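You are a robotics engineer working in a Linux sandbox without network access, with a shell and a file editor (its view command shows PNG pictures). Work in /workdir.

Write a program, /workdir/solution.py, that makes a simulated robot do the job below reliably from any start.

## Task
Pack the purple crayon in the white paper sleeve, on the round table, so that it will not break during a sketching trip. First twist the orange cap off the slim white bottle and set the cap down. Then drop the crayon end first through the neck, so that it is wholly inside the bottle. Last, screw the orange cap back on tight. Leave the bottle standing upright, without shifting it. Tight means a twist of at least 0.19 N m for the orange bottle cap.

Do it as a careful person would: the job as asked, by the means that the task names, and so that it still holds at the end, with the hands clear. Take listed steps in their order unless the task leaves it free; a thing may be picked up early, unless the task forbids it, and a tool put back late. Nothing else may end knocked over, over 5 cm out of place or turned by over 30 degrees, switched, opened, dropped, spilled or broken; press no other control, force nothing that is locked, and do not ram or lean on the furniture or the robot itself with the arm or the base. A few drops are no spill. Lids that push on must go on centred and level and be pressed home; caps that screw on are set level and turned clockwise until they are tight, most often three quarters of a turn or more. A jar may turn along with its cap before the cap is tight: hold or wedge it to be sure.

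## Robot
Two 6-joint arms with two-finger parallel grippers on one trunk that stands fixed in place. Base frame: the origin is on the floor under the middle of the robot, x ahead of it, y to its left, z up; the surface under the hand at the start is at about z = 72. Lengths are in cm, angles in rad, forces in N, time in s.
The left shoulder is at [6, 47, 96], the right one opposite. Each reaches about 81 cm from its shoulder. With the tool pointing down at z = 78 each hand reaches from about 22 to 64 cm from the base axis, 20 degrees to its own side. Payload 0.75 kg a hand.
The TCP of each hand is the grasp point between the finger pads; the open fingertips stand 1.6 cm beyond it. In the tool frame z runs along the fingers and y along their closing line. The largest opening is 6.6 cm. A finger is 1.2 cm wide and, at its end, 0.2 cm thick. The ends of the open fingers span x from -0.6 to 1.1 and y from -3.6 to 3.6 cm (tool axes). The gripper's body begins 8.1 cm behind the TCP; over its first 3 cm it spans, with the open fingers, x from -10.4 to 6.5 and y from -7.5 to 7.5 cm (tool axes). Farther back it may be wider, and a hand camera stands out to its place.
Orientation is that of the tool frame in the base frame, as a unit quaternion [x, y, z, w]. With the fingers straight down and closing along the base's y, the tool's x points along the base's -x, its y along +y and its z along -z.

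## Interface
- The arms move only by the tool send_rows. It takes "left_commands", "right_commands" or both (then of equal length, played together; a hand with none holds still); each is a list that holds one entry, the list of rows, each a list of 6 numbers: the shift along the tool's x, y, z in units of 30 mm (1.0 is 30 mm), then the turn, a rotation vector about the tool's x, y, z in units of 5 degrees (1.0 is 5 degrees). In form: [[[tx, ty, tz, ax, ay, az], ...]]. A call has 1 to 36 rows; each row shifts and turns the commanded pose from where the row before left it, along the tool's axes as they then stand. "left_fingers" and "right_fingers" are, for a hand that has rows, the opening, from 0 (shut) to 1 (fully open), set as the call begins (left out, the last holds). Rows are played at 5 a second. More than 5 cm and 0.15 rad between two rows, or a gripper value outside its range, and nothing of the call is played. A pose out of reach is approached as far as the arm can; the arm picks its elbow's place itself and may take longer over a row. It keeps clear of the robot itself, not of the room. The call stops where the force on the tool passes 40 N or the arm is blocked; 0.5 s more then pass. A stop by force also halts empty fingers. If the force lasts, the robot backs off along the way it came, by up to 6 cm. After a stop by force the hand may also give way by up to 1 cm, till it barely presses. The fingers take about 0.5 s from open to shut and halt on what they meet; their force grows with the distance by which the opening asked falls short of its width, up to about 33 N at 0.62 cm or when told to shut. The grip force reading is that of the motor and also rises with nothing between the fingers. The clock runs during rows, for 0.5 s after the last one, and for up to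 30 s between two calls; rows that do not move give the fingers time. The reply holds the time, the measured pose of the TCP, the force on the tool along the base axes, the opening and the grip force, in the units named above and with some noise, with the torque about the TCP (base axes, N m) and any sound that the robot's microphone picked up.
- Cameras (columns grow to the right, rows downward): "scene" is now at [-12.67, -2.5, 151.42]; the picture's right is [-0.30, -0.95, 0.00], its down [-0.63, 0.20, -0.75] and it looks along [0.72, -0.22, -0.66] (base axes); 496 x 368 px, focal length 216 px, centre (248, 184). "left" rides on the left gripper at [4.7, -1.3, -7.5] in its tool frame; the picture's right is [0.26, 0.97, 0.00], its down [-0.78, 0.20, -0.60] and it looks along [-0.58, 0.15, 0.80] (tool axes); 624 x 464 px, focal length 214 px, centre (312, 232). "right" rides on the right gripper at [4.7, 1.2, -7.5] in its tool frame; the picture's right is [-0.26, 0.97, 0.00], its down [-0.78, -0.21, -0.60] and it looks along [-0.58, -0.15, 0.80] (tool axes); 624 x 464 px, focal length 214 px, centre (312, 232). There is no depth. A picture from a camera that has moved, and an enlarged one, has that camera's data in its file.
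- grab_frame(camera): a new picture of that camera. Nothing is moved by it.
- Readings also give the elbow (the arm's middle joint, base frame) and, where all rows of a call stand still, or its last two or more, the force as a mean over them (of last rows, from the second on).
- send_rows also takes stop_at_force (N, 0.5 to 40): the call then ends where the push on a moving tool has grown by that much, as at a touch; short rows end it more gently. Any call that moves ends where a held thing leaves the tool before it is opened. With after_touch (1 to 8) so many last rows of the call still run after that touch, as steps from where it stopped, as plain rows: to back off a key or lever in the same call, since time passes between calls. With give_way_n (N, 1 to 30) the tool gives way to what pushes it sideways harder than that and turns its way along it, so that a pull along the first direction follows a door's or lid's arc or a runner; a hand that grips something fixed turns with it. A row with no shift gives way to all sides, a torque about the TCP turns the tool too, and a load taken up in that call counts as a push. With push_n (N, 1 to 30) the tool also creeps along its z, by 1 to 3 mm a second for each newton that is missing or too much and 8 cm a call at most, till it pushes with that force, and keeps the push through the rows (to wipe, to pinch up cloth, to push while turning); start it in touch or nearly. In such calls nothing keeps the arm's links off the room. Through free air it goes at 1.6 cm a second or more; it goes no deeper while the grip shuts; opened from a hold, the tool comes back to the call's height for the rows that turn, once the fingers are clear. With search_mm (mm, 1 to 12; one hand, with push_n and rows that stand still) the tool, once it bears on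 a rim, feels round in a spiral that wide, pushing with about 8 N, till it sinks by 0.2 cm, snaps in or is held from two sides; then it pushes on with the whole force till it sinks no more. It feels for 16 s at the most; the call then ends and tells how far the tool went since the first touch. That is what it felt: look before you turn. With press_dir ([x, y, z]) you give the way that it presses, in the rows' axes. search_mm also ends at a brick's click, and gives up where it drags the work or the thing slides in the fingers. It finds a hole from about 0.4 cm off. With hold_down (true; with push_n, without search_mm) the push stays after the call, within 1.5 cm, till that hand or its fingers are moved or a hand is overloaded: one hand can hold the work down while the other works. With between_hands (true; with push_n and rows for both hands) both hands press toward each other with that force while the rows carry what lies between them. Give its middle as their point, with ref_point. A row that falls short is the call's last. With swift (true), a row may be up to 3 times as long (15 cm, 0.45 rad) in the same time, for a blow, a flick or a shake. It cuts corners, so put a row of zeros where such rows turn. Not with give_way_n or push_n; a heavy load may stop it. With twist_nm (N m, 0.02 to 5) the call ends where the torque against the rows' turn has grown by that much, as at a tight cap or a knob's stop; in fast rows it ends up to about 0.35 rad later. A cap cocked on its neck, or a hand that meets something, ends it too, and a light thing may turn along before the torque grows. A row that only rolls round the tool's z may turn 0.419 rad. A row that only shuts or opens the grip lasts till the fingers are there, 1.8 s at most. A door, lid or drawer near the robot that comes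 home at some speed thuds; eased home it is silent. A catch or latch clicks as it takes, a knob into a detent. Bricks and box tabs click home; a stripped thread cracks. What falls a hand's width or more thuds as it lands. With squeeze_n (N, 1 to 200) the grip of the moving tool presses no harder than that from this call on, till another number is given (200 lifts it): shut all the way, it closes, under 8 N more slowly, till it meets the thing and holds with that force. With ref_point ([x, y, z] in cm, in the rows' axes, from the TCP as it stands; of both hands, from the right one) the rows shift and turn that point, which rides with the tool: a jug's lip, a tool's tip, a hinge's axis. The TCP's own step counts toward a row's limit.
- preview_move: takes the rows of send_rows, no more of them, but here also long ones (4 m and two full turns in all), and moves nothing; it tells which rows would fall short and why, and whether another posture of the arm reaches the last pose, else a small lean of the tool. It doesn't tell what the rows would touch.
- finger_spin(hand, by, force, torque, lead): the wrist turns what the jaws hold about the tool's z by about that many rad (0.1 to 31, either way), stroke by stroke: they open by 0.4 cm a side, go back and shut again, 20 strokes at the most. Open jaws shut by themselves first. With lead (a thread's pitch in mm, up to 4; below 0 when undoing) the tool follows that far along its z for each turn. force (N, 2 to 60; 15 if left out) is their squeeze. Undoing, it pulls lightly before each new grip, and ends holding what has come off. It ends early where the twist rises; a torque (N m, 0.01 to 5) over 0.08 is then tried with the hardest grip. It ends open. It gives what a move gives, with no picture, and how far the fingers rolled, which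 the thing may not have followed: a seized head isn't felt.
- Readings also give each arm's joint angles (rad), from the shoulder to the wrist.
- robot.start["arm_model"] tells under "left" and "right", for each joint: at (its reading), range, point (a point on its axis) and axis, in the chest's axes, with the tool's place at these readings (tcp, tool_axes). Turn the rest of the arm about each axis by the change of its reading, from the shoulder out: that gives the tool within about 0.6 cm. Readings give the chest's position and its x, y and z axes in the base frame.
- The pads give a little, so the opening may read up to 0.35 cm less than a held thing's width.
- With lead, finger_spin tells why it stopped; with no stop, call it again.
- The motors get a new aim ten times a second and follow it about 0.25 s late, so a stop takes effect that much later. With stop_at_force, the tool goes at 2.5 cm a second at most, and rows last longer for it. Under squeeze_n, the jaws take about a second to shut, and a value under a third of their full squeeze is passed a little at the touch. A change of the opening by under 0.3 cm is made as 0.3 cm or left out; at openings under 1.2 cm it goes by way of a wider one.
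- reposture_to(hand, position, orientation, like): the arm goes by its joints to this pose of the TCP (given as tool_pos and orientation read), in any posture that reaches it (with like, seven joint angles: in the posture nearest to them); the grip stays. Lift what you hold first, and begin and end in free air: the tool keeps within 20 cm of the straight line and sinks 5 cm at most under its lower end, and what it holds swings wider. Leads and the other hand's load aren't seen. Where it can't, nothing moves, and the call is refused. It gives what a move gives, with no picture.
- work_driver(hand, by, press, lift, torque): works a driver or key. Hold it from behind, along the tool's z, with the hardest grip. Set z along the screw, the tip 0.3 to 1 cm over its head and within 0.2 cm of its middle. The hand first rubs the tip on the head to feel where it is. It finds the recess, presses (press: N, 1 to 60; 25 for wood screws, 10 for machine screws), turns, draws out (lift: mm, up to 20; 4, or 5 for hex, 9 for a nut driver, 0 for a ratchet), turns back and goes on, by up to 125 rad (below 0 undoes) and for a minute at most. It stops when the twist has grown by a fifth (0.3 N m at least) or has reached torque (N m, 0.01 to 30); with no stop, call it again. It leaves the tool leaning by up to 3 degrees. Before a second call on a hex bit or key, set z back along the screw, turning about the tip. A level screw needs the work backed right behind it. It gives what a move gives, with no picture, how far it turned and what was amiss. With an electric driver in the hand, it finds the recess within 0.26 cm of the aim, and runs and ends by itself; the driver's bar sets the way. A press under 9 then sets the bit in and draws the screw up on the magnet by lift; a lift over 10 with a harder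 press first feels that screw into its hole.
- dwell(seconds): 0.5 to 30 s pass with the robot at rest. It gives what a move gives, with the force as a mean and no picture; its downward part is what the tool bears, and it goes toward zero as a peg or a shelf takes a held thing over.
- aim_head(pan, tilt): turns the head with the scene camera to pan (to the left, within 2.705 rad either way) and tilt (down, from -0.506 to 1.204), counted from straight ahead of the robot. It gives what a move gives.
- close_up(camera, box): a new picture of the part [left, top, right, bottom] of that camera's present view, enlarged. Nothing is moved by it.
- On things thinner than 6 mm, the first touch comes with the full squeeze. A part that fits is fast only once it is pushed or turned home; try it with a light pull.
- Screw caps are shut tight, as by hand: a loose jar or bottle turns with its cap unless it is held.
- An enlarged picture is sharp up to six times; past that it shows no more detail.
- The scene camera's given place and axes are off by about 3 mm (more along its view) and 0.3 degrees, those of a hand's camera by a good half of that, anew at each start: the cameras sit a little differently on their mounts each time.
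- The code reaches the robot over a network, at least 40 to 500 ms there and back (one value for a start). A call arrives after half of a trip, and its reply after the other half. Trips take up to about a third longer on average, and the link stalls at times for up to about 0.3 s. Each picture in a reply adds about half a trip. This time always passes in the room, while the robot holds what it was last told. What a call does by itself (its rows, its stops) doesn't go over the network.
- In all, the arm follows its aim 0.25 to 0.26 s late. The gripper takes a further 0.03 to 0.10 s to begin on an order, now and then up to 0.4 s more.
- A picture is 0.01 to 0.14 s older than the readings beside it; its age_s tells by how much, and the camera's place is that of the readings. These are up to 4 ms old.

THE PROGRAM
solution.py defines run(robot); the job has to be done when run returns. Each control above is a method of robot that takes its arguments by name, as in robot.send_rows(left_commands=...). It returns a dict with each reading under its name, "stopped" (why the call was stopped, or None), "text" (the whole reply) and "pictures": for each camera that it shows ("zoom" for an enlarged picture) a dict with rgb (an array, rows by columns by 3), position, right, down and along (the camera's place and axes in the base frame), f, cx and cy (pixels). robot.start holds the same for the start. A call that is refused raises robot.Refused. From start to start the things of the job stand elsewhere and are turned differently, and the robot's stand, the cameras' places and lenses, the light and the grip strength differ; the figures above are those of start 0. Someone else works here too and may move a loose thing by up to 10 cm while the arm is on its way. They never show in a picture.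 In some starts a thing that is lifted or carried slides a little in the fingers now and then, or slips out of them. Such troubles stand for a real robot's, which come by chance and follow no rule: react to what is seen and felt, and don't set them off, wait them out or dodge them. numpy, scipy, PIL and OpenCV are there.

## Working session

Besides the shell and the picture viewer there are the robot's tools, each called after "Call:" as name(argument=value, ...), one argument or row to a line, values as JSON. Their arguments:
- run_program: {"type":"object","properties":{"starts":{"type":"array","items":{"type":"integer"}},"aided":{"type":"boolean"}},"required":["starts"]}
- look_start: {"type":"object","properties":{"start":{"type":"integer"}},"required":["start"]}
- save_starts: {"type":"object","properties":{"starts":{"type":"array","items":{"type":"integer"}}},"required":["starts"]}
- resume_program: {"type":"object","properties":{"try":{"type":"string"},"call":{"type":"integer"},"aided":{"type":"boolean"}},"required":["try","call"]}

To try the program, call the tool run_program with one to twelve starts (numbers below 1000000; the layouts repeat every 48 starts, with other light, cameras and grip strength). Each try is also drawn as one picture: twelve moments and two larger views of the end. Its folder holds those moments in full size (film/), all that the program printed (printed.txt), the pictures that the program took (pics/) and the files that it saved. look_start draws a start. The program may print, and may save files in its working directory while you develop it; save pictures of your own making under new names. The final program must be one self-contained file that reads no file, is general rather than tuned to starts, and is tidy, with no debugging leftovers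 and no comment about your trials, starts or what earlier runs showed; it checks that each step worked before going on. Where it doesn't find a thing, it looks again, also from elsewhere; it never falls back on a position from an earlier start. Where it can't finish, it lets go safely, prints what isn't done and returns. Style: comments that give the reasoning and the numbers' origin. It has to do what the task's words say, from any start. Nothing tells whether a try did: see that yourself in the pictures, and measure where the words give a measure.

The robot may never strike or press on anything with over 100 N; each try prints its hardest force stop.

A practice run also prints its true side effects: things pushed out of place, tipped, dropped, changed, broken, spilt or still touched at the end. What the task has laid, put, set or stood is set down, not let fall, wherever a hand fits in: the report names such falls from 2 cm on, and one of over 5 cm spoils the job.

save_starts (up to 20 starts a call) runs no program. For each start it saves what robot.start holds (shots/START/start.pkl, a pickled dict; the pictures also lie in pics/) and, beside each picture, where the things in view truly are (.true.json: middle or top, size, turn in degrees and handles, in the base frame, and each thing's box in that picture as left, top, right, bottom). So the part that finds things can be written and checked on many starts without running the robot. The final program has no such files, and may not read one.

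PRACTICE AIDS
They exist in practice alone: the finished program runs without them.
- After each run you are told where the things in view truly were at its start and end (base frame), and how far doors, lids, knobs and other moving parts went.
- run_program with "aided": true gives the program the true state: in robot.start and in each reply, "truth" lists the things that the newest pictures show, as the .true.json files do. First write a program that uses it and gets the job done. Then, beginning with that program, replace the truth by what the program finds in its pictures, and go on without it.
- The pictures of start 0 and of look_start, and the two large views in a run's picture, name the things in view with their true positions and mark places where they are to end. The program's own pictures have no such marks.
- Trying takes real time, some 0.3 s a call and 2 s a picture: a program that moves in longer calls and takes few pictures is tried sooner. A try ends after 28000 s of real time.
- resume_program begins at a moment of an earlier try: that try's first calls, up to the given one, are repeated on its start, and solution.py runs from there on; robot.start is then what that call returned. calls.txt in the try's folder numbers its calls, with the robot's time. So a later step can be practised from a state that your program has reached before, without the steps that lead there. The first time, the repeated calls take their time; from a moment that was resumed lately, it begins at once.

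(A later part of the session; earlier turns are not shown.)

```bash
cd /workdir && cat src/e_job.py
```

```text
# ---------------------------------------------------------------- the job

STROKE = 2.8      # the last joint is turned this far either way, a little short of its stops
THREAD = 0.3      # how far the cap rises in one turn
CAP_GRIP = 1.9    # the TCP over the cap's lower edge: the fingertips end just above that edge
ON_CAP = CAP_SEAT + CAP_GRIP
# The holding hand lies nearly level, as it reaches farthest so, and just high enough for its camera,
# which hangs below it, to clear the table.
HOLD_HEIGHT, HOLD_PITCH = 9.3, 8
RUN_UP = 9        # it comes straight at the bottle from this far off
DOWN_REACH = 57   # how far from its shoulder a hand can work while it points straight down
OPEN_SPOT = np.array([39.0, 0.0, TABLE])   # both hands reach this place with ease

# A way to take the crayon. end (1: the point, -1: the butt) goes into the neck first. tilt leans the
# fingers toward that end, and skew turns them off the crayon's line (both in degrees). With a drag,
# it is not packed yet but only slid that way over the table.
Grasp = namedtuple("Grasp", "cost arm place axes hull gap tilt end skew drag", defaults=[None])


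def spread(points, foot):
    """The least distance from these points to a bottle that stands there."""
    return np.hypot(np.maximum(norm(points[:, :2] - foot[:2], axis=1) - CAP_WIDTH / 2, 0),
                    np.maximum(points[:, 2] - TABLE - 16, 0)).min()


def flank(arm, foot, pitch=HOLD_PITCH):
    """The pose for holding a bottle that stands there, from the side.

    The hand points away from its shoulder. Near the robot it is turned off that line, as far as
    keeps it and its run-up clear of the platform, with 3 cm to spare for the errors of the readings.
    """
    def room(axes):
        return min(3, *(off_platform(arm.hull(place - back * axes[:, 2], axes)) for back in (0, RUN_UP)))

    place = foot + HOLD_HEIGHT * UP
    yaws = -np.sign(arm.shoulder[1]) * np.radians(np.arange(0, 46, 5))
    return place, max((about_z(yaw) @ arm.pitched(place, pitch) for yaw in yaws), key=room)


class Job:
    """The steps of the job, and what is known of its things."""

    def __init__(self, robot):
        self.link = Link(robot)
        self.scene = Scene(self.link)
        self.arms = [Arm(self.link, "left"), Arm(self.link, "right")]
        self.shape = CAPPED            # how the bottle looked last
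        self.foot = self.home = None   # where the bottle stands, and where it has to end
        self.touched = False           # whether a hand may have moved it since it was last seen
        self.cap = self.spot = None    # where the loose cap is, and where it was set down
        self.crayon = None
        self.packed = False
        self.tried = []                # the hands and ends with which the crayon has been taken

    # --- getting about

    def other(self, arm):
        return self.arms[arm is self.arms[0]]

    def roles(self, foot):
        """The nearer hand turns the cap, since a hand that points down reaches less far; the other holds."""
        return sorted(self.arms, key=lambda arm: arm.span(foot))

    def clearances(self, arm, place, axes):
        """The hand's distances from the table, the bottle, the other hand and all other things.

        4 cm is ample. The other things are drawn too large already, and so get a head start.
        """
        points, other = arm.hull(place, axes), self.other(arm)
        return np.array([points[:, 2].min() - TABLE, 5 if self.foot is None else spread(points, self.foot),
                         cdist(points[::2], other.hull(*other.pose)[::2]).min() - 1, self.scene.gap(points) + 1.5])

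    def travel(self, arm, goal):
        """Swing to these joints, by way of raised poses where the hand would pass too near something."""
        def over(q):
            """The pose itself and poses over it, drawn in (the reach shrinks with height) or not, by height."""
            place, axes = arm.forward(q)
            higher = [(lift, arm.nearest(place + lift * (UP - draw * arm.outward(place)), axes, q, 0.05))
                      for lift, draw in product((6, 12, 18), (0.6, 0.2, -0.2)) if place[2] < TABLE + 30]
            return [(0, tuple(q))] + [(lift, tuple(q)) for lift, q in higher if q is not None]

        @cache
        def leg(a, b):
            """The least share of the needed clearances that a swing between these joints keeps."""
            between = np.linspace(a, b, 2 + int(12 * np.abs(np.subtract(a, b)).max()))
            return min(np.min(self.clearances(arm, *arm.forward(q)) / needed) for q in between)

        def room(stops):
            return min(map(leg, stops, stops[1:]))

        start = arm.joints
        # no way can keep farther off than its own ends do
        needed = np.clip(0.8 * np.minimum(*[self.clearances(arm, *arm.forward(q)) for q in (start, goal)]), 0.01, 4)
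        pairs = sorted(product(over(start), over(goal)), key=lambda pair: pair[0][0] + pair[1][0])
        ways = [(tuple(start), first, last, tuple(goal)) for (_, first), (_, last) in pairs]
        stops = next((way for way in ways if room(way) >= 1), None) or max(ways, key=room)
        if room(stops) < 0.37:   # 1.5 cm of the 4
            raise Trouble(f"the {arm.hand} arm has no free way")
        print('  travel', arm.hand, goal.round(2), 'stops', len(set(stops)), round(room(stops), 1), needed.round(1))  # dbg
        for before, q in zip(stops, stops[1:]):
            if q != before:
                arm.swing(np.array(q))

    def go(self, arm, place, axes, like=None):
        q = arm.nearest(place, axes, arm.joints if like is None else like)
        if q is None:
            raise Trouble(f"the {arm.hand} arm cannot reach {np.round(place, 1)}")
        self.travel(arm, q)

    def set_down(self, arm):
        """Lower what the hand carries till the table bears it, ease off and let go."""
        place, axes = arm.rest
        off = arm.pose[0] - place
        if off[2] > 5 and norm(off[:2]) > 2:
            self.go(arm, place + 5 * UP, axes)
        arm.line(place + UP, axes)
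        arm.lower(place, axes)
        arm.line(arm.pose[0], free=False)
        arm.rest = None
        arm.open()

    def park(self, arm):
        """Put down what the hand has, back away from it and go out of the head camera's sight."""
        if arm.rest and arm.read("grip_width") > 0.3:
            if arm.load and spread(arm.hull(*arm.pose), self.foot) < 2:   # first up, off the neck
                arm.line(arm.pose[0] + 5 * UP, step=0.7, free=False)
            self.set_down(arm)
        arm.rest, arm.load = None, []
        if arm.read("grip_width") < OPEN - 0.3:
            arm.open()
        place, axes = arm.pose
        if place[2] < TABLE + 20:   # something may stand between the fingers
            back = UP if axes[2, 2] < -0.7 else -axes[:, 2]
            for way in (8 * back, 4 * back + 6 * UP, 8 * UP, -4 * axes[:, 2]):
                if arm.path(place + way) and off_platform(arm.hull(place + way, axes)) > 1:
                    arm.line(place + way)
                    break
        side = np.array([24, np.sign(arm.shoulder[1]) * 38, 104])
        if norm(place - side) > 6:
            self.go(arm, side, arm.pitched(side, 90), WRIST_DOWN)

    def clear(self):
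        """Park both hands: first the steeper, upper one, while the other may still steady the bottle."""
        upper, lower = sorted(self.arms, key=lambda arm: arm.pose[1][2, 2])
        try:
            self.park(upper)
        finally:
            self.park(lower)

    # --- finding things

    def note_bottle(self, shape, seen):
        """Take note of how and where the bottle is seen; tell how far that is from where it was."""
        moved = np.zeros(3) if self.foot is None else seen.base - self.foot
        if self.home is None:
            self.home = seen.base
        elif not self.touched and norm(moved) > 1:
            self.home = self.home + moved   # someone else has put it there, so there it belongs
        self.shape, self.foot, self.touched = shape, seen.base, False
        return norm(moved)

    def glance(self):
        """Seek the bottle with the head's camera, with the cap or without; tell how far it has moved, if it is seen."""
        for shape, radius in ((CAPPED, 11), (UNCAPPED, 3)):   # white alone is too common to seek far
            seen = self.foot is not None and self.scene.find_near(shape, self.foot, radius)
            if seen:
                return self.note_bottle(shape, seen)
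        seen = self.scene.find(self.shape, self.foot)
        return seen and self.note_bottle(self.shape, seen)

    def find_bottle(self):
        """Find the bottle anew, with the head's camera or else with those of the hands."""
        if self.glance() is None:
            self.note_bottle(*self.look_about([CAPPED, UNCAPPED], self.foot, "bottle"))

    def viewpoint(self, arm, target, back, side, height, roll, leeway=40):
        """Joints that aim the hand's camera at the target from that place, or by the leeway farther back."""
        out = arm.outward(target)
        for back in np.arange(back, back + leeway, 1.5):
            eye = target - back * out + side * np.cross(UP, out) + height * UP
            axes = frame(target - eye, -out - UP) @ about_z(roll) @ about_y(0.3)   # 0.3: it looks past the fingers
            place = eye - axes @ arm.lens[0]
            q = arm.nearest(place, axes, WRIST_DOWN, 0.1)
            if q is not None and arm.chain.slack(place, axes) > 3.5 and self.clearances(arm, place, axes).min() > 4:
                return q
        return None

    def sight(self, arm):
        """Let the arm learn from a look at the bottle; at first its camera may point wrong by 9 degrees."""
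        new = len(arm.sightings) < 2
        view = arm.look(bottle_points(self.foot), 0.16 if new else 0.08)
        base, axis = snap(view, self.foot, UP, self.shape, 0.16 if new else 0.1, arm.hides)
        seen = fit(view, base, axis, self.shape, hidden=arm.hides)
        if seen and seen.share.min() > 0.4 and seen.share.mean() > 0.6:
            arm.learn(view, seen, self.foot)
        print('  sight', arm.hand, seen and ((seen.base + 10 * seen.axis - self.foot - 10 * UP).round(2), np.degrees(seen.axis[:2]).round(1), seen.share.round(2)), np.degrees(arm.errors[:6]).round(1), arm.errors[6:9].round(2))  # dbg

    def calibrate(self, arm):
        """Look at the bottle from several sides, and with the wrist rolled, till the arm's errors are known."""
        for _ in range(3):
            if arm.calibrated:
                return
            for view in [(10, 0, 23, 0), (12, 10, 22, 0), (6, 0, 22, 1.5), (6, 0, 22, -1.5), (12, -10, 22, 0),
                         (20, 0, 15, 0)]:
                q = self.viewpoint(arm, self.foot + 8 * UP, *view)
                if q is not None:
                    self.travel(arm, q)
                    self.sight(arm)
            self.park(arm)
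            if (self.glance() or 0) > 0.4:   # it was moved meanwhile, which spoils the sightings
                arm.sightings, arm.errors = [], np.zeros(12)
        if not arm.calibrated:
            raise Trouble(f"the {arm.hand} camera does not make out the bottle")

    def look_about(self, shapes, place, name):
        """Seek a thing with the hands' cameras, at that place and over the table's halves; give shape and pose."""
        targets = [p for p in (place, self.scene.MIDDLE - (0, 14, 0), self.scene.MIDDLE + (0, 14, 0)) if p is not None]
        for target, (back, roll) in product(targets, ((20, 0), (5, 1.5))):   # aslant, then steeply
            arm = min(self.arms, key=lambda arm: (not arm.calibrated, arm.span(target)))
            q = self.viewpoint(arm, target + 5 * UP, back, 0, 31, roll)   # higher than the brushes
            if q is None:
                continue
            self.travel(arm, q)
            view = arm.look([target + 5 * UP], 0.5)
            found = [locate(view, shape, target, 22, 0.01 if arm.calibrated else 2, arm.hides) for shape in shapes]
            self.park(arm)
            for shape, seen in zip(shapes, found):
                if seen and not arm.calibrated:   # the bottle stands upright, which tells how far the camera leans
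                    level = view.eye + bend(seen.axis, UP) @ (seen.base - view.eye)
                    seen = seen._replace(base=view.meet(level, TABLE * UP))
                if seen:
                    return shape, seen
        raise Trouble(f"the {name} is not to be seen")

    def find(self, parts, last, name):
        """Find a small thing with the head's camera, or else with those of the hands."""
        seen = self.scene.find(parts, last)
        if not seen:
            self.calibrate(self.roles(self.foot)[0])
            behind = self.foot + 7 * unit((self.foot - self.scene.whole.eye) * [1, 1, 0])   # hidden from the head
            seen = self.look_about([parts], behind if last is None else last, name)[1]
        return seen

    def take_stock(self):
        """Find what lies loose, and map the rest of the table."""
        known = [bottle_points(self.foot)]
        if self.shape is UNCAPPED:
            self.cap = self.find(LOOSE_CAP, self.cap, "cap").base
            known.append(rings(self.cap, UP, CAP, 8))
        else:
            self.cap = None
        if not self.packed:
            self.crayon = self.find(CRAYON, self.crayon and self.crayon.base, "crayon")
            known.append(rings(self.crayon.base, self.crayon.axis, np.vstack([BUTT, POINT]), 8))
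        self.scene.survey(known)

    # --- the bottle

    def hold(self, arm, pitch):
        """Take the bottle's body from the side, and keep it down on the table."""
        self.calibrate(arm)
        for _ in range(3):
            place, axes = flank(arm, self.foot, pitch)
            self.go(arm, place - RUN_UP * axes[:, 2], axes, WRIST_AHEAD)
            if (self.glance() or 0) < 0.8:   # the open fingers have 1.8 cm to spare on either side
                break
        else:
            raise Trouble("the bottle does not stay in its place")
        arm.settle(place - 4 * axes[:, 2], axes, 0.3, 2)
        arm.line(place, axes, 1.0)
        arm.grip(30, BOTTLE_WIDTH)
        self.touched = True
        arm.nudge(-0.4 * UP)
        state(arm, 'hold'); tr(self.link, 1)  # dbg

    def carry(self, goal):
        """Move the bottle, just high enough to pass over the crayon; and again if it is seen off the goal."""
        arm = min(self.arms, key=lambda arm: max(arm.span(self.foot), arm.span(goal)))

        def bent(pitch):
            """How far the wrist keeps from straight, where it could not steer; -1 if it is near a stop."""
            ends = [arm.nearest(place - back * axes[:, 2], axes, WRIST_AHEAD, 0.15) for back in (0, RUN_UP)
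                    for place, axes in (flank(arm, self.foot, pitch), flank(arm, goal, pitch))]
            return min(-1 if q is None else min(-q[4], 0.6) for q in ends)

        pitch = max((25, 15, 35, 5, 45), key=bent)
        self.hold(arm, pitch)
< truncated lines 290-553 >
...0.25 else 0.3
            arm.roll(step, 0.1, rise=-step * THREAD / 2 / np.pi)
            turned += step
            twists.append(arm.read("moment")[2])
            print('   turn %.2f twist %.2f z %.2f' % (turned, twists[-1], arm.pose[0][2]), arm.read('contact_force'))  # dbg
        tr(self.link, 1)  # dbg
        arm.roll(-0.05, 0.1)   # unwind the soft wrist, lest it spring on as the fingers open
        return turned

    def recap(self):
        """Put the cap on, unless it is on already, and screw it tight."""
        self.prepare()
        turner, holder = self.roles(self.foot)
        fresh = self.shape is UNCAPPED
        if fresh:
            self.fetch_cap(turner, holder)
            self.seat_cap(turner)
        else:
            self.hold(holder, HOLD_PITCH)
            self.grip_cap(turner, -STROKE)
        turned = self.tighten(turner)
        # the thread takes three quarters of a turn (4.7 rad): a cap that is tight much sooner is cocked
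        if turned is None or fresh and turned < 3.3:
            self.uncap()
            raise Trouble("the cap has not run down its thread")
        self.clear()
        self.find_bottle()
        tr(self.link)  # dbg
        if self.shape is not CAPPED:
            raise Trouble("the cap is not on the bottle")

    # --- the crayon

    def grasps(self, tilts=(30, 22, 14, 6), leans=(0, 5, -5, 10, -10), offsets=(1, 0, 2), skews=(0,)):
        """The ways in which a hand can take the crayon, the best first.

        Best is a grip 1 cm behind the middle, with the fingers tilted by some 24 degrees toward the
        end that goes first: with the crayon upright, the hand then slopes down to it, clear of the bottle.
        """
        found, middle = [], crayon_middle(self.crayon)
        for arm, end, tilt, lean, offset, skew in product(self.arms, (1, -1), tilts, leans, offsets, skews):
            lead, a = about_z(np.radians(skew)) @ (end * self.crayon.axis), np.radians(tilt)
            axes = turn(lead * np.radians(lean)) @ frame(lead * np.sin(a) - UP * np.cos(a), lead)
            # the fingers' ends span x from -0.6 to 1.1; their lower corner is to touch the table
            corner = TIP + max(0.6 * np.tan(a), -1.1 * np.tan(a))
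            place = (middle - np.sign(tilt) * offset * end * self.crayon.axis
                     - (corner - CRAYON_RADIUS / np.cos(a)) * axes[:, 2])
            low = arm.nearest(place, axes, WRIST_DOWN, 0.1)
            high = None if low is None else arm.nearest(place + 8 * UP, axes, low, 0.07)
            # on the way down the wrist must be neither straight nor flip, and the elbow not be stretched
            if (high is None or min(abs(low[4]), abs(high[4])) <= 0.3 or np.abs(high - low).max() >= 0.9
                    or arm.chain.slack(place - UP, axes) <= 0.7):
                continue
            points = arm.hull(place, axes)
            gap = self.scene.gap(points)
            if gap > 1.1:   # the map's cells are 1 cm apart
                cost = (abs(abs(tilt) - 24) / 16 + abs(offset - 1) / 2 + abs(lean) / 5 + (skew / 20) ** 2
                        + (end < 0) / 3 + (tilt < 0) / 2 + 1.5 * max(3.5 - gap, 0) ** 2
                        + 0.6 * self.tried.count((arm, end)))
                found.append(Grasp(cost, arm, place, axes, points, gap, tilt, end, skew))
        return sorted(found, key=lambda grasp: grasp.cost)

    def drags(self):
        """The ways to slide the crayon 8 cm inward. Any grip will do, also one too flat or askew to pack it with."""
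        found, inward = [], 8 * unit((OPEN_SPOT - crayon_middle(self.crayon)) * [1, 1, 0])
        grasps = self.grasps((36, -42), (0, 8, -8), (1, 2.5, 3.2), (0, 20, -20, 40, -40, 55, -55))
        for grasp, veer in product(grasps, (0, 0.8, -0.8)):
            way = about_z(veer) @ inward
            place, hull = grasp.place + way, np.vstack([grasp.hull, crayon_ends(*self.crayon[:2])]) + way
            if (self.scene.gap(hull) > 2.2 and (self.cap is None or norm(place - self.cap) > 11)
                    and all(grasp.arm.postures(place + height * UP, grasp.axes, 0.07) for height in (-1, 5))):
                found.append(grasp._replace(hull=np.vstack([grasp.hull, hull - way / 2, hull]), drag=way))
        return found

    def choices(self):
        """The grasps with room round them; where the crayon lies too far out or too near something, the drags."""
        grasps = self.grasps()
        grasps = [grasp for grasp in grasps if grasp.gap > 2] or self.drags() or grasps
        if not grasps:
            raise Trouble("no hand can get at the crayon")
        return grasps

    def grip_crayon(self, grasp):
        """Come down on the crayon, with two looks on the way, and take it; give its pose and the leading end."""
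        arm, crayon, place, axes, end = grasp.arm, self.crayon, grasp.place, grasp.axes, grasp.end
        self.tried.append((arm, end))
        askew = np.tan(np.radians(abs(grasp.skew)))   # a crayon that lies askew needs a wider opening
        self.go(arm, place + (8 * UP if grasp.tilt > 0 else 4 * UP - 5 * axes[:, 2]), axes, WRIST_DOWN)
        for height in (3.0, 1.0):
            view, middle = arm.look(crayon_ends(crayon.base, crayon.axis), 0.15), crayon_middle(crayon)
            seen = locate(view, CRAYON, middle, 6, 0.4, arm.hides)
            # an earlier look may have taken one end for the other, which shifts the middle by a good cm
            flip, near = (-1, 3) if seen and seen.axis @ crayon.axis < 0 else (1, 2)
            if (not seen or norm(crayon_middle(seen) - middle) > near
                    or degrees_between(flip * seen.axis, crayon.axis) > 8):
                raise Trouble("the crayon is not where it was")
            spin = bend(crayon.axis, flip * seen.axis)
            crayon, end = seen, flip * end
            place, axes = crayon_middle(seen) + spin @ (place - middle), spin @ axes
            if height == 1.0:
                arm.open(2.4 + 2 * askew)   # narrow, so that both fingertips reach the table though the hand leans
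            arm.settle(place + height * UP, axes, 0.3)
        arm.lower(place, axes)
        arm.grip(10, 2 * CRAYON_RADIUS, 0.25 + askew)   # gently: it is wax
        state(arm, 'crayon'); tr(self.link, 1)  # dbg
        return crayon, end

    def draw_in(self, grasp):
        """Slide the crayon into the open."""
        arm = grasp.arm
        print('draw in', arm.hand, grasp.cost, grasp.tilt, grasp.skew, grasp.gap, grasp.drag)  # dbg
        self.calibrate(arm)
        self.grip_crayon(grasp)
        arm.line(arm.pose[0] + grasp.drag + 0.2 * UP, step=1.0, free=False)
        self.park(arm)
        tr(self.link, 1)  # dbg

    def upright(self, arm, grasp, yaw, goal):
        """The tool's pose that has the crayon hang straight down with its lower end at the goal."""
        upper, lower = arm.load[::grasp.end]
        axes = about_z(np.radians(yaw)) @ arm.pitched(goal, grasp.tilt)
        axes = bend(axes @ (lower - upper), -UP) @ axes
        return goal - axes @ lower, axes

    def stands(self, watcher):
        """Two postures from which the camera sees the mouth, as far round from each other as the arm gets."""
        found = []
        for a in np.radians(np.arange(-45, 46, 7.5)):
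            ways = (self.viewpoint(watcher, self.foot + (RIM + 3) * UP, far * np.cos(a), far * np.sin(a), height, 0, 1)
                    for far, height in ((20, 14), (24, 12), (16, 18)))
            found += [q for q in ways if q is not None][:1]
        if len(found) < 4:   # under 22 degrees apart, they would tell too little of depth
            raise Trouble(f"the {watcher.hand} camera has no room to look from two sides")
        return [found[0], found[-1]]

    def watch(self, watcher, arm):
        """One look at the crayon over the bottle: the view, and the crayon's ends as far as it tells."""
        arm.check_grip(2 * CRAYON_RADIUS)
        place, axes = arm.pose
        ends, mouth = place + arm.load @ axes.T, self.foot + RIM * UP

        def hands(view, points):
            return arm.hides(view, points) | watcher.hides(view, points)

        def hands_or_neck(view, points):
            """Below the rim, only what is seen through the opening shows."""
            behind_wall = (points[:, 2] < mouth[2]) & (norm(view.meet(points, mouth) - mouth, axis=1) > 0.85)
            return hands(view, points) | behind_wall

        view = watcher.look([*ends, mouth - 6 * UP], 0.1)
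        bottle = fit(view, self.foot, UP, UNCAPPED, 0.8, (0.3, 0.3, 0.015), hands)
        shift = bottle and mouth - bottle.base - RIM * bottle.axis
        print('  watch', bottle and (shift.round(2), bottle.share.round(2)))  # dbg
        if not bottle or bottle.share.mean() < 0.4 or norm(shift) > 1.5:
            raise Trouble(f"the {watcher.hand} camera does not make out the bottle's mouth")
        view.eye = view.eye + shift   # now the picture shows the mouth where it is taken to be
        seen = locate_held(view, ends, place, hands_or_neck)
        if seen is None:
            raise Trouble("the crayon is not to be seen over the bottle")
        return view, view.meet(seen, ends[0], (view.eye - mouth) * [1, 1, 0])

    def gauge(self, watcher, arm, stands):
        """Measure the crayon's ends in depth too, by looks from both stands; the watcher is at the first."""
        first, line = self.watch(watcher, arm)
        stands.reverse()
        self.travel(watcher, stands[0])
        second, ends = self.watch(watcher, arm)
        ends = second.meet(ends, first.eye, np.cross(*(line - first.eye)))   # in the plane that the first look gave
        place, axes = arm.pose
        print('  in hand', np.round(arm.load, 2).tolist(), '->', ((ends - place) @ axes).round(2).tolist(), 'mid', (ends.mean(0) - self.foot - RIM * UP).round(2), 'lean', np.degrees(unit(ends[1] - ends[0])[:2]).round(1)); tr(self.link, 1)  # dbg
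        arm.load = list((ends - place) @ axes)
        return ends

    def insert(self, grasp):
        """Stand the held crayon in the neck, under the eye of the other hand's camera."""
        arm, watcher, mouth = grasp.arm, self.other(grasp.arm), self.foot + RIM * UP

        def steers(yaw):
            """How far wrist and elbow keep from straight with the hand turned so; -1 if it does not reach."""
            poses = [self.upright(arm, grasp, yaw, mouth + height * UP) for height in (4, -3)]
            joints = [arm.nearest(*pose, WRIST_AHEAD, 0.1) for pose in poses]
            return min(-1 if q is None else min(abs(q[4]), 0.35, q[2] - 0.3) for q in joints)

        yaw = max((0, 15, -15, 25, -25), key=steers)
        self.go(arm, *self.upright(arm, grasp, yaw, mouth + 4 * UP), WRIST_AHEAD)
        stands = self.stands(watcher)
        self.travel(watcher, stands[0])
        self.gauge(watcher, arm, stands)
        for _ in range(6):
            arm.settle(*self.upright(arm, grasp, yaw, mouth + 1.2 * UP))
            lower = self.gauge(watcher, arm, stands)[::grasp.end][1]
            if norm((lower - mouth)[:2]) > 0.25:   # half of the crayon's play in the neck
                continue
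            self.touched = True
            if not arm.sink(*self.upright(arm, grasp, yaw, mouth - 1.5 * UP)):
                # nothing was felt, but it could have slid in the fingers or gone past the neck: look
                lower = self.watch(watcher, arm)[1][::grasp.end][1]
                print('  dipped', (lower - mouth).round(2)); tr(self.link, 1)  # dbg
                if lower[2] < mouth[2] - 0.6 and norm((lower - mouth)[:2]) < 0.8:
                    break
            arm.line(arm.pose[0] + 2.5 * UP, step=0.7, free=False)
        else:
            raise Trouble("the crayon does not go into the neck")
        depth = np.clip((arm.pose[0] - lower)[2] - TIP - 1.2, 1.5, 3)   # as deep as leaves the fingers clear of the rim
        arm.line(*self.upright(arm, grasp, yaw, mouth - depth * UP), 0.7, free=False)
        state(arm, 'inserted'); tr(self.link, 1)  # dbg

    def look_in(self):
        """Look straight down the neck for the crayon; with the camera on the far side, the arm need not stretch."""
        arm, mouth = self.roles(self.foot)[0], self.foot + RIM * UP
        for roll in (2.6, -2.6, 1.5):
            q = self.viewpoint(arm, mouth, 0, 0, 16, roll, 1)
            if q is not None:
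                self.travel(arm, q)
                arm.settle(*arm.forward(q), 0.3, 2)
                view = arm.look([mouth], 0.05)
                self.park(arm)
                return crayon_inside(view, self.foot)
        return False

    def pack(self):
        """Pick the crayon up, put its end in the neck and let it drop."""
        self.clear()
        self.find_bottle()
        if not self.scene.find(CRAYON, self.crayon.base) and self.look_in():
            self.packed = True   # it has slipped from the fingers, but into the neck
            return
        grasp = min(self.prepare(), key=lambda grasp: grasp.cost - 0.5 * min(spread(grasp.hull, self.foot), 5))
        arm = grasp.arm
        print('grasp', arm.hand, grasp.cost, grasp.tilt, grasp.end, spread(grasp.hull, self.foot))  # dbg
        crayon, end = self.grip_crayon(grasp)
        arm.rest = place, axes = arm.pose
        # the closing fingers have centred it along y
        arm.load = list((crayon_ends(crayon.base, crayon.axis) - place) @ axes * [1, 0, 1])
        arm.line(place + 8 * UP, step=1.0, free=False)
        self.insert(grasp._replace(end=end))
        arm.rest = None
        arm.open(3)
        self.packed = True
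        self.clear()
        self.find_bottle()
        if not self.look_in():
            if self.scene.find(CRAYON):
                self.packed = False
                raise Trouble("the crayon has fallen beside the bottle")
            print("The crayon was let go in the neck and is not on the table, but it does not show in the bottle.")


def attempt(step, tries=5):
    """Do a step, and again if it goes wrong; tell whether it was done."""
    for _ in range(tries):
        try:
            step()
            return True
        except Exception as trouble:   # of any kind, such as a fit that breaks down: the hands must still be cleared
            import traceback; isinstance(trouble, Trouble) or print('CRASH', traceback.format_exc())  # dbg
            print(f"{step.__name__}: {trouble}")
    return False


def run(robot):
    job = Job(robot)
    left = [(job.uncap, "take the cap off and set it down"), (job.pack, "drop the crayon in"),
            (job.recap, "screw the cap on tight")]
    while left and attempt(left[0][0]):
        print('== done', left[0][1])  # dbg
        left.pop(0)
    if job.home is not None and not attempt(job.put_back):
        left.append((job.put_back, "leave the bottle standing in its place"))
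    if not attempt(job.clear):
        left.append((job.clear, "take the hands away"))
    print("Not done: " + "; ".join(name for _, name in left) if left else "Done.")
```

```bash
cd /workdir && sed -n 285,556p src/e_job.py
```

```text
                    for place, axes in (flank(arm, self.foot, pitch), flank(arm, goal, pitch))]
            return min(-1 if q is None else min(-q[4], 0.6) for q in ends)

        pitch = max((25, 15, 35, 5, 45), key=bent)
        self.hold(arm, pitch)
        arm.rest = place, axes = arm.pose
        way = goal - self.foot
        for _ in range(3):
            arm.line(place + 1.8 * UP, step=0.7, free=False)
            place, axes = place + way, flank(arm, goal, pitch)[1] @ flank(arm, self.foot, pitch)[1].T @ axes
            arm.line(place + 1.8 * UP, axes, 1.0, free=False)
            arm.check_grip(BOTTLE_WIDTH)
            arm.rest, self.foot = (place, axes), goal
            arm.lower(place, axes)
            seen = self.scene.find_near(self.shape, goal, 3)
            state(arm, 'carried'); tr(self.link)  # dbg
            if not seen or norm(seen.base - goal) < (0.3 if goal is self.home else 1.0):
                break
            (place, axes), way = arm.pose, goal - seen.base
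        arm.line(arm.pose[0], free=False)   # ease off, lest the bottle spring aside as it is let go
        arm.rest = None
        self.park(arm)
        self.find_bottle()

    def workable(self, foot, grasps, spare):
        """Whether the job can be done on a bottle that is brought there, with that much (cm) to spare."""
        turner, holder = self.roles(foot)
        top = foot + (ON_CAP + 2.6) * UP   # where the cap has just left the neck
        if turner.chain.slack(top, turner.pitched(top, 90)) <= 1.5 + spare:
            return False
        place, axes = flank(holder, foot)
        if not holder.postures(place + (0.3 + spare) * holder.outward(foot), axes):
            return False
        if self.cap is not None:
            # the turner has to get at the loose cap, and the bottle must not sweep it along on the way
            gaps = [norm(place - self.cap) for place in np.linspace(self.foot, foot, 20)]
            if turner.span(self.cap) > DOWN_REACH or gaps[-1] < 8 + 4 * spare or min(gaps) < min(4.5, gaps[0] - 0.1):
                return False
        return self.packed or (spread(np.linspace(*crayon_ends(*self.crayon[:2]), 10), foot) > 0.8 + spare
                               and any(spread(grasp.hull, foot) > 2.2 + spare for grasp in grasps))

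    def prepare(self):
        """Clear the hands, find the things and see that they can be worked on; give the crayon's grasps."""
        self.clear()
        self.find_bottle()
        for _ in range(6):
            self.take_stock()
            grasps = [] if self.packed else self.choices()
            ready = [grasp for grasp in grasps if spread(grasp.hull, self.foot) > 2.2]
            if ready and ready[0].drag is not None:
                self.draw_in(ready[0])
            elif not self.workable(self.foot, grasps, 0):
                places = around(self.foot, 25, 1.0)
                far = norm(places - self.foot, axis=1)
                free = self.scene.room_at(places) > np.minimum(4, far - 3.5)   # the bottle hides cloth itself
                for arm in self.arms:
                    free &= arm.span(places) > 36   # nearer, the arm cannot fold enough to carry it
                goal = next((p for p in places[free][np.argsort(far[free])] if self.workable(p, grasps, 1.5)), None)
                if goal is None:
                    break
                self.carry(goal)
            elif all(arm.calibrated for arm in self.arms):
                return ready
            for arm in self.roles(self.foot):   # this takes a while, so the things are sought anew after it
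                self.calibrate(arm)
        raise Trouble("the bottle is not where both hands reach it")

    def put_back(self):
        """Stand the bottle where it stood, as nearly as the soft arms can."""
        self.clear()
        self.find_bottle()
        if norm(self.foot - self.home) > 0.6:
            self.carry(self.home)
        tr(self.link)  # dbg
        if norm(self.foot - self.home) > 0.6:
            raise Trouble("the bottle is not yet in its place")

    # --- the cap

    def beside(self, points, holder=None):
        """How far these points are from the bottle, and from that hand once it holds the bottle."""
        if holder is None:
            return spread(points, self.foot)
        return min(spread(points, self.foot), cdist(points, holder.hull(*flank(holder, self.foot))).min() - 1)

    def cap_spot(self, turner, holder):
        """A pose in which the turner sets the cap on bare cloth: near by, far from the edge and the crayon."""
        places = around(self.foot, 24, 1.5)
        places = places[self.scene.room_at(places) > 2.5]
        cost = 0.15 * norm(places - self.scene.centre, axis=1) + 0.1 * norm(places - self.foot, axis=1)
        cost -= np.minimum(self.scene.room_at(places), 7)
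        if not self.packed:
            cost -= 0.5 * np.minimum(norm(places - crayon_middle(self.crayon), axis=1), 18)
        for spare, place in product((2, 0), places[np.argsort(cost)] + CAP_GRIP * UP):   # with room to spare, if any
            if 30 < turner.span(place) < DOWN_REACH - 1 - spare and norm(place - self.foot) > 10 + spare:
                axes = turner.over(place, UP, -STROKE)
                points = turner.hull(place, axes)
                if min(self.beside(points, holder) - spare, self.scene.gap(points)) > 3:
                    self.cap = self.spot = place - CAP_GRIP * UP
                    return place, axes
        raise Trouble("there is no bare place for the cap")

    def grip_cap(self, arm, roll):
        """Take the cap on the held bottle from above, with the wrist's axis on the bottle's; give that axis."""
        base = self.foot
        place = base + (ON_CAP + 5.5) * UP - 2.5 * arm.outward(base)   # drawn in, as the reach shrinks with height
        self.go(arm, place, arm.over(place, UP, roll), WRIST_DOWN)
        for height, reach, within in ((ON_CAP + 1, 1.0, 0.4), (ON_CAP, 0.4, 0.15)):   # roughly, then finely
            seen = fit(arm.look(bottle_points(base)), base, UP, CAPPED, reach, (0.7, 0.7, 0.015), arm.hides)
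            print('  see', seen and ((seen.base - base).round(2), np.degrees(seen.axis[:2]).round(1), seen.share.round(2)))  # dbg
            if not seen or seen.share[0] < 0.4:
                raise Trouble(f"the {arm.hand} camera does not find the cap on the bottle")
            axis = seen.axis
            base = seen.base + ON_CAP * (axis - UP)   # the foot of an upright bottle with its cap at that place
            place = seen.base + height * axis
            arm.settle(place, arm.over(place, axis, roll), within)
        arm.grip(30, CAP_WIDTH)
        state(arm, 'cap'); tr(self.link)  # dbg
        return axis

    def regrip(self, arm, roll):
        """Let go of the cap, turn the wrist to this angle and take the cap again."""
        arm.open(4.5)
        arm.roll(roll - arm.joints[5], 0.4)
        arm.grip(30, CAP_WIDTH)

    def loosen(self, arm, axis):
        """Break the tight cap loose. That takes nearly as much twist as the holder's grip bears.

        So it goes in short steps, with the bottle pressed on the table. The press makes even a loose
        cap drag, so the last step goes without: the twist is then under 0.15 N m if the cap is loose,
        and about 0.4 if the bottle turns along.
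        """
        for _ in range(3):
            arm.nudge(-axis)
            for _ in range(4):
                arm.roll(-0.2, 0.07)
            arm.nudge(axis)
            arm.roll(-0.2, 0.07)
            state(arm, 'broke'); tr(self.link, 1)  # dbg
            if arm.read("moment")[2] > -0.2:
                return
        raise Trouble("the bottle turns along with its cap")

    def uncap(self):
        """Undo the cap and set it down."""
        self.prepare()
        if self.shape is UNCAPPED:
            return
        turner, holder = self.roles(self.foot)
        spot = self.cap_spot(turner, holder)
        self.hold(holder, HOLD_PITCH)
        axis = self.grip_cap(turner, STROKE)
        self.loosen(turner, axis)
        # A new grip leaves a whole stroke, 0.9 turns, for the thread's 0.75. The hand rises faster than
        # the thread, since a cap that rests on the thread's end may catch there and take the bottle along.
        self.regrip(turner, STROKE)
        turner.roll(-2 * STROKE, 0.25, rise=2 * THREAD)
        state(turner, 'undone'); tr(self.link, 1)  # dbg
        # straight up along the neck, slowly where the cap could still catch, then clear of it
        (place, axes), level = turner.pose, holder.pose[0][2]
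        turner.line(place + 1.2 * axis, axes, 0.4, free=False)
        state(turner, 'lifted'); state(holder); tr(self.link, 1)  # dbg
        if holder.pose[0][2] > level + 0.15:
            raise Trouble("the bottle comes up with its cap")
        turner.rest, turner.load = spot, [np.array([0, 0, CAP_GRIP])]
        turner.line(place + 2.6 * axis, axes, 0.7, free=False)
        turner.line(place + 6 * axis - 3 * turner.outward(place), axes, free=False)
        turner.check_grip(CAP_WIDTH)
        self.set_down(turner)
        self.clear()
        self.find_bottle()
        tr(self.link)  # dbg
        if self.shape is not UNCAPPED:
            raise Trouble("the cap is still on the bottle")

    def pick_cap(self, arm, roll):
        """Take the loose cap from above, after a look from afar and one from near by."""
        base = self.cap
        self.go(arm, base + 8 * UP, arm.over(base + 8 * UP, UP, roll), WRIST_DOWN)
        for height, within in ((3.0, 0.4), (CAP_GRIP, 0.15)):
            seen = locate(arm.look([base], 0.35), LOOSE_CAP, base, 3, 0.4, arm.hides)
            if not seen or norm(seen.base - self.cap) > 2:
                raise Trouble("the cap is not where it was")
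            base = seen.base
            arm.settle(base + height * UP, arm.over(base + height * UP, UP, roll), within)
        arm.grip(30, CAP_WIDTH)
        state(arm, 'cap picked'); tr(self.link, 1)  # dbg
        arm.rest = place, axes = arm.pose
        arm.load = [axes.T @ (base - place)]
        arm.line(place + 6 * UP, free=False)

    def fetch_cap(self, turner, holder):
        """Hold the bottle and pick up the cap; where it has come to lie badly for that, move it first."""
        def hull(roll):
            places = self.cap + np.outer([CAP_GRIP, CAP_GRIP + 6], UP)
            return np.vstack([turner.hull(place, turner.over(place, UP, roll)) for place in places])

        def room(roll):
            points = hull(roll)
            return min(self.beside(points), self.scene.gap(points))

        if self.spot is None or norm(self.cap - self.spot) > 2.5 or self.beside(hull(-STROKE), holder) < 2.5:
            self.pick_cap(turner, max(np.linspace(-STROKE, STROKE, 15), key=room))
            turner.rest = self.cap_spot(turner, holder)
            self.park(turner)
        self.hold(holder, HOLD_PITCH)
        self.pick_cap(turner, -STROKE)   # so that a whole stroke is left for screwing it on

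    def seat_cap(self, arm):
        """Set the held cap over the neck. One picture shows both, so the arm's own errors drop out."""
        place = self.foot + (RIM + 3.5 + CAP_GRIP) * UP - 2 * arm.outward(self.foot)
        self.go(arm, place, arm.over(place, UP, -STROKE))
        base, axis = self.foot, UP
        # after a miss, aim a little nearer to the shoulder or farther off: that is what the camera judges worst
        misses, leads = 0, (-0.08, -0.2, 0.08, -0.08)

        def hidden(view, points):
            sight = view.between(points) - cap.base
            height = sight @ cap.axis
            in_cap = (np.abs(height - 1.2) < 1.3) & (np.sum(sight ** 2, -1) - height ** 2 < 1.65 ** 2)
            return in_cap.any(1) | arm.hides(view, points)

        for lean in [0.03] + 11 * [0.004]:   # only the first look shows the neck, and with it how the bottle leans
            arm.check_grip(CAP_WIDTH)
            place, axes = arm.pose
            rim = place + axes @ arm.load[0]
            view = arm.look(np.vstack([rings(base, axis, [(0, BOTTLE_WIDTH / 2)], 8), rings(rim, UP, CAP, 8)]))
            cap = fit(view, rim, -axes[:, 2], LOOSE_CAP, 0.6, (0.3, 0.3, 0.02 + 0.02 * misses), arm.hides)
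            body = cap and fit(view, base, axis, UNCAPPED, 0.6, (0.5, 0.2, lean), hidden)
            if not body or cap.share[0] < 0.4 or body.share[0] < 0.4:
                raise Trouble("the camera does not show cap and bottle")
            arm.load, base, axis = [axes.T @ (cap.base - place)], body.base, body.axis
            height = (cap.base - base) @ axis
            aim = base + leads[misses] * arm.outward(base)
            print('  seat', misses, arm.load[0].round(2), np.degrees((axes.T @ cap.axis)[:2]).round(1), 'off', (cap.base - aim - height * axis).round(2), round(height, 2), base.round(2), np.degrees(axis[:2]).round(1), cap.share.round(2), body.share.round(2)); tr(self.link)  # dbg
            axes = arm.over(base + (RIM + CAP_GRIP) * axis, axis, -STROKE)
            start = aim - axes @ arm.load[0]   # the TCP's place if the cap's edge were at the bottle's foot
            if norm(cap.base - aim - height * axis) > 0.15 or height > RIM + 1.2:   # within the play, and near?
                arm.settle(start + (RIM + 0.6) * axis, axes, 0.12, 2, 1.0)
                continue
            for height in (RIM - 0.3, RIM - 0.8, CAP_SEAT + 0.2, CAP_SEAT - 0.3):
                if arm.sink(start + height * axis, axes):
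                    break
            state(arm, 'seated %.2f' % ((arm.pose[0] - start) @ axis)); tr(self.link, 1)  # dbg
            if (arm.pose[0] - start) @ axis < RIM - 0.9:   # well below the rim: on the thread
                arm.rest, arm.load = None, []
                self.regrip(arm, -STROKE)   # let go once, so that the cap lies level
                return
            arm.line(start + (RIM + 0.6) * axis, axes, 0.7, free=False)
            misses += 1
            if misses == len(leads):
                break
        raise Trouble("the cap does not go over the neck")

    def tighten(self, arm):
        """Turn the cap clockwise; tell after how many rad it was tight, or None if it never was.

        Friction alone reads as 0.1 N m, so 0.41 is well over the 0.19 that is asked. A twist that
        stays over 0.28 will do too: the cap is then as tight as the grips can make it.
        """
        turned, twists = 0.0, [0.0]
        while twists[-1] < 0.41 and np.sum(np.array(twists) > 0.28) < 6:
            if turned > 12:
                return None
            if arm.joints[5] > STROKE - 0.2:
                self.regrip(arm, -STROKE)
            # short steps once it bites, so as neither to strip the thread nor to take the bottle along
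            step = 0.08 if twists[-1] > 0.15 or max(twists) > 0.25 else 0.3
            arm.roll(step, 0.1, rise=-step * THREAD / 2 / np.pi)
            turned += step
            twists.append(arm.read("moment")[2])
```

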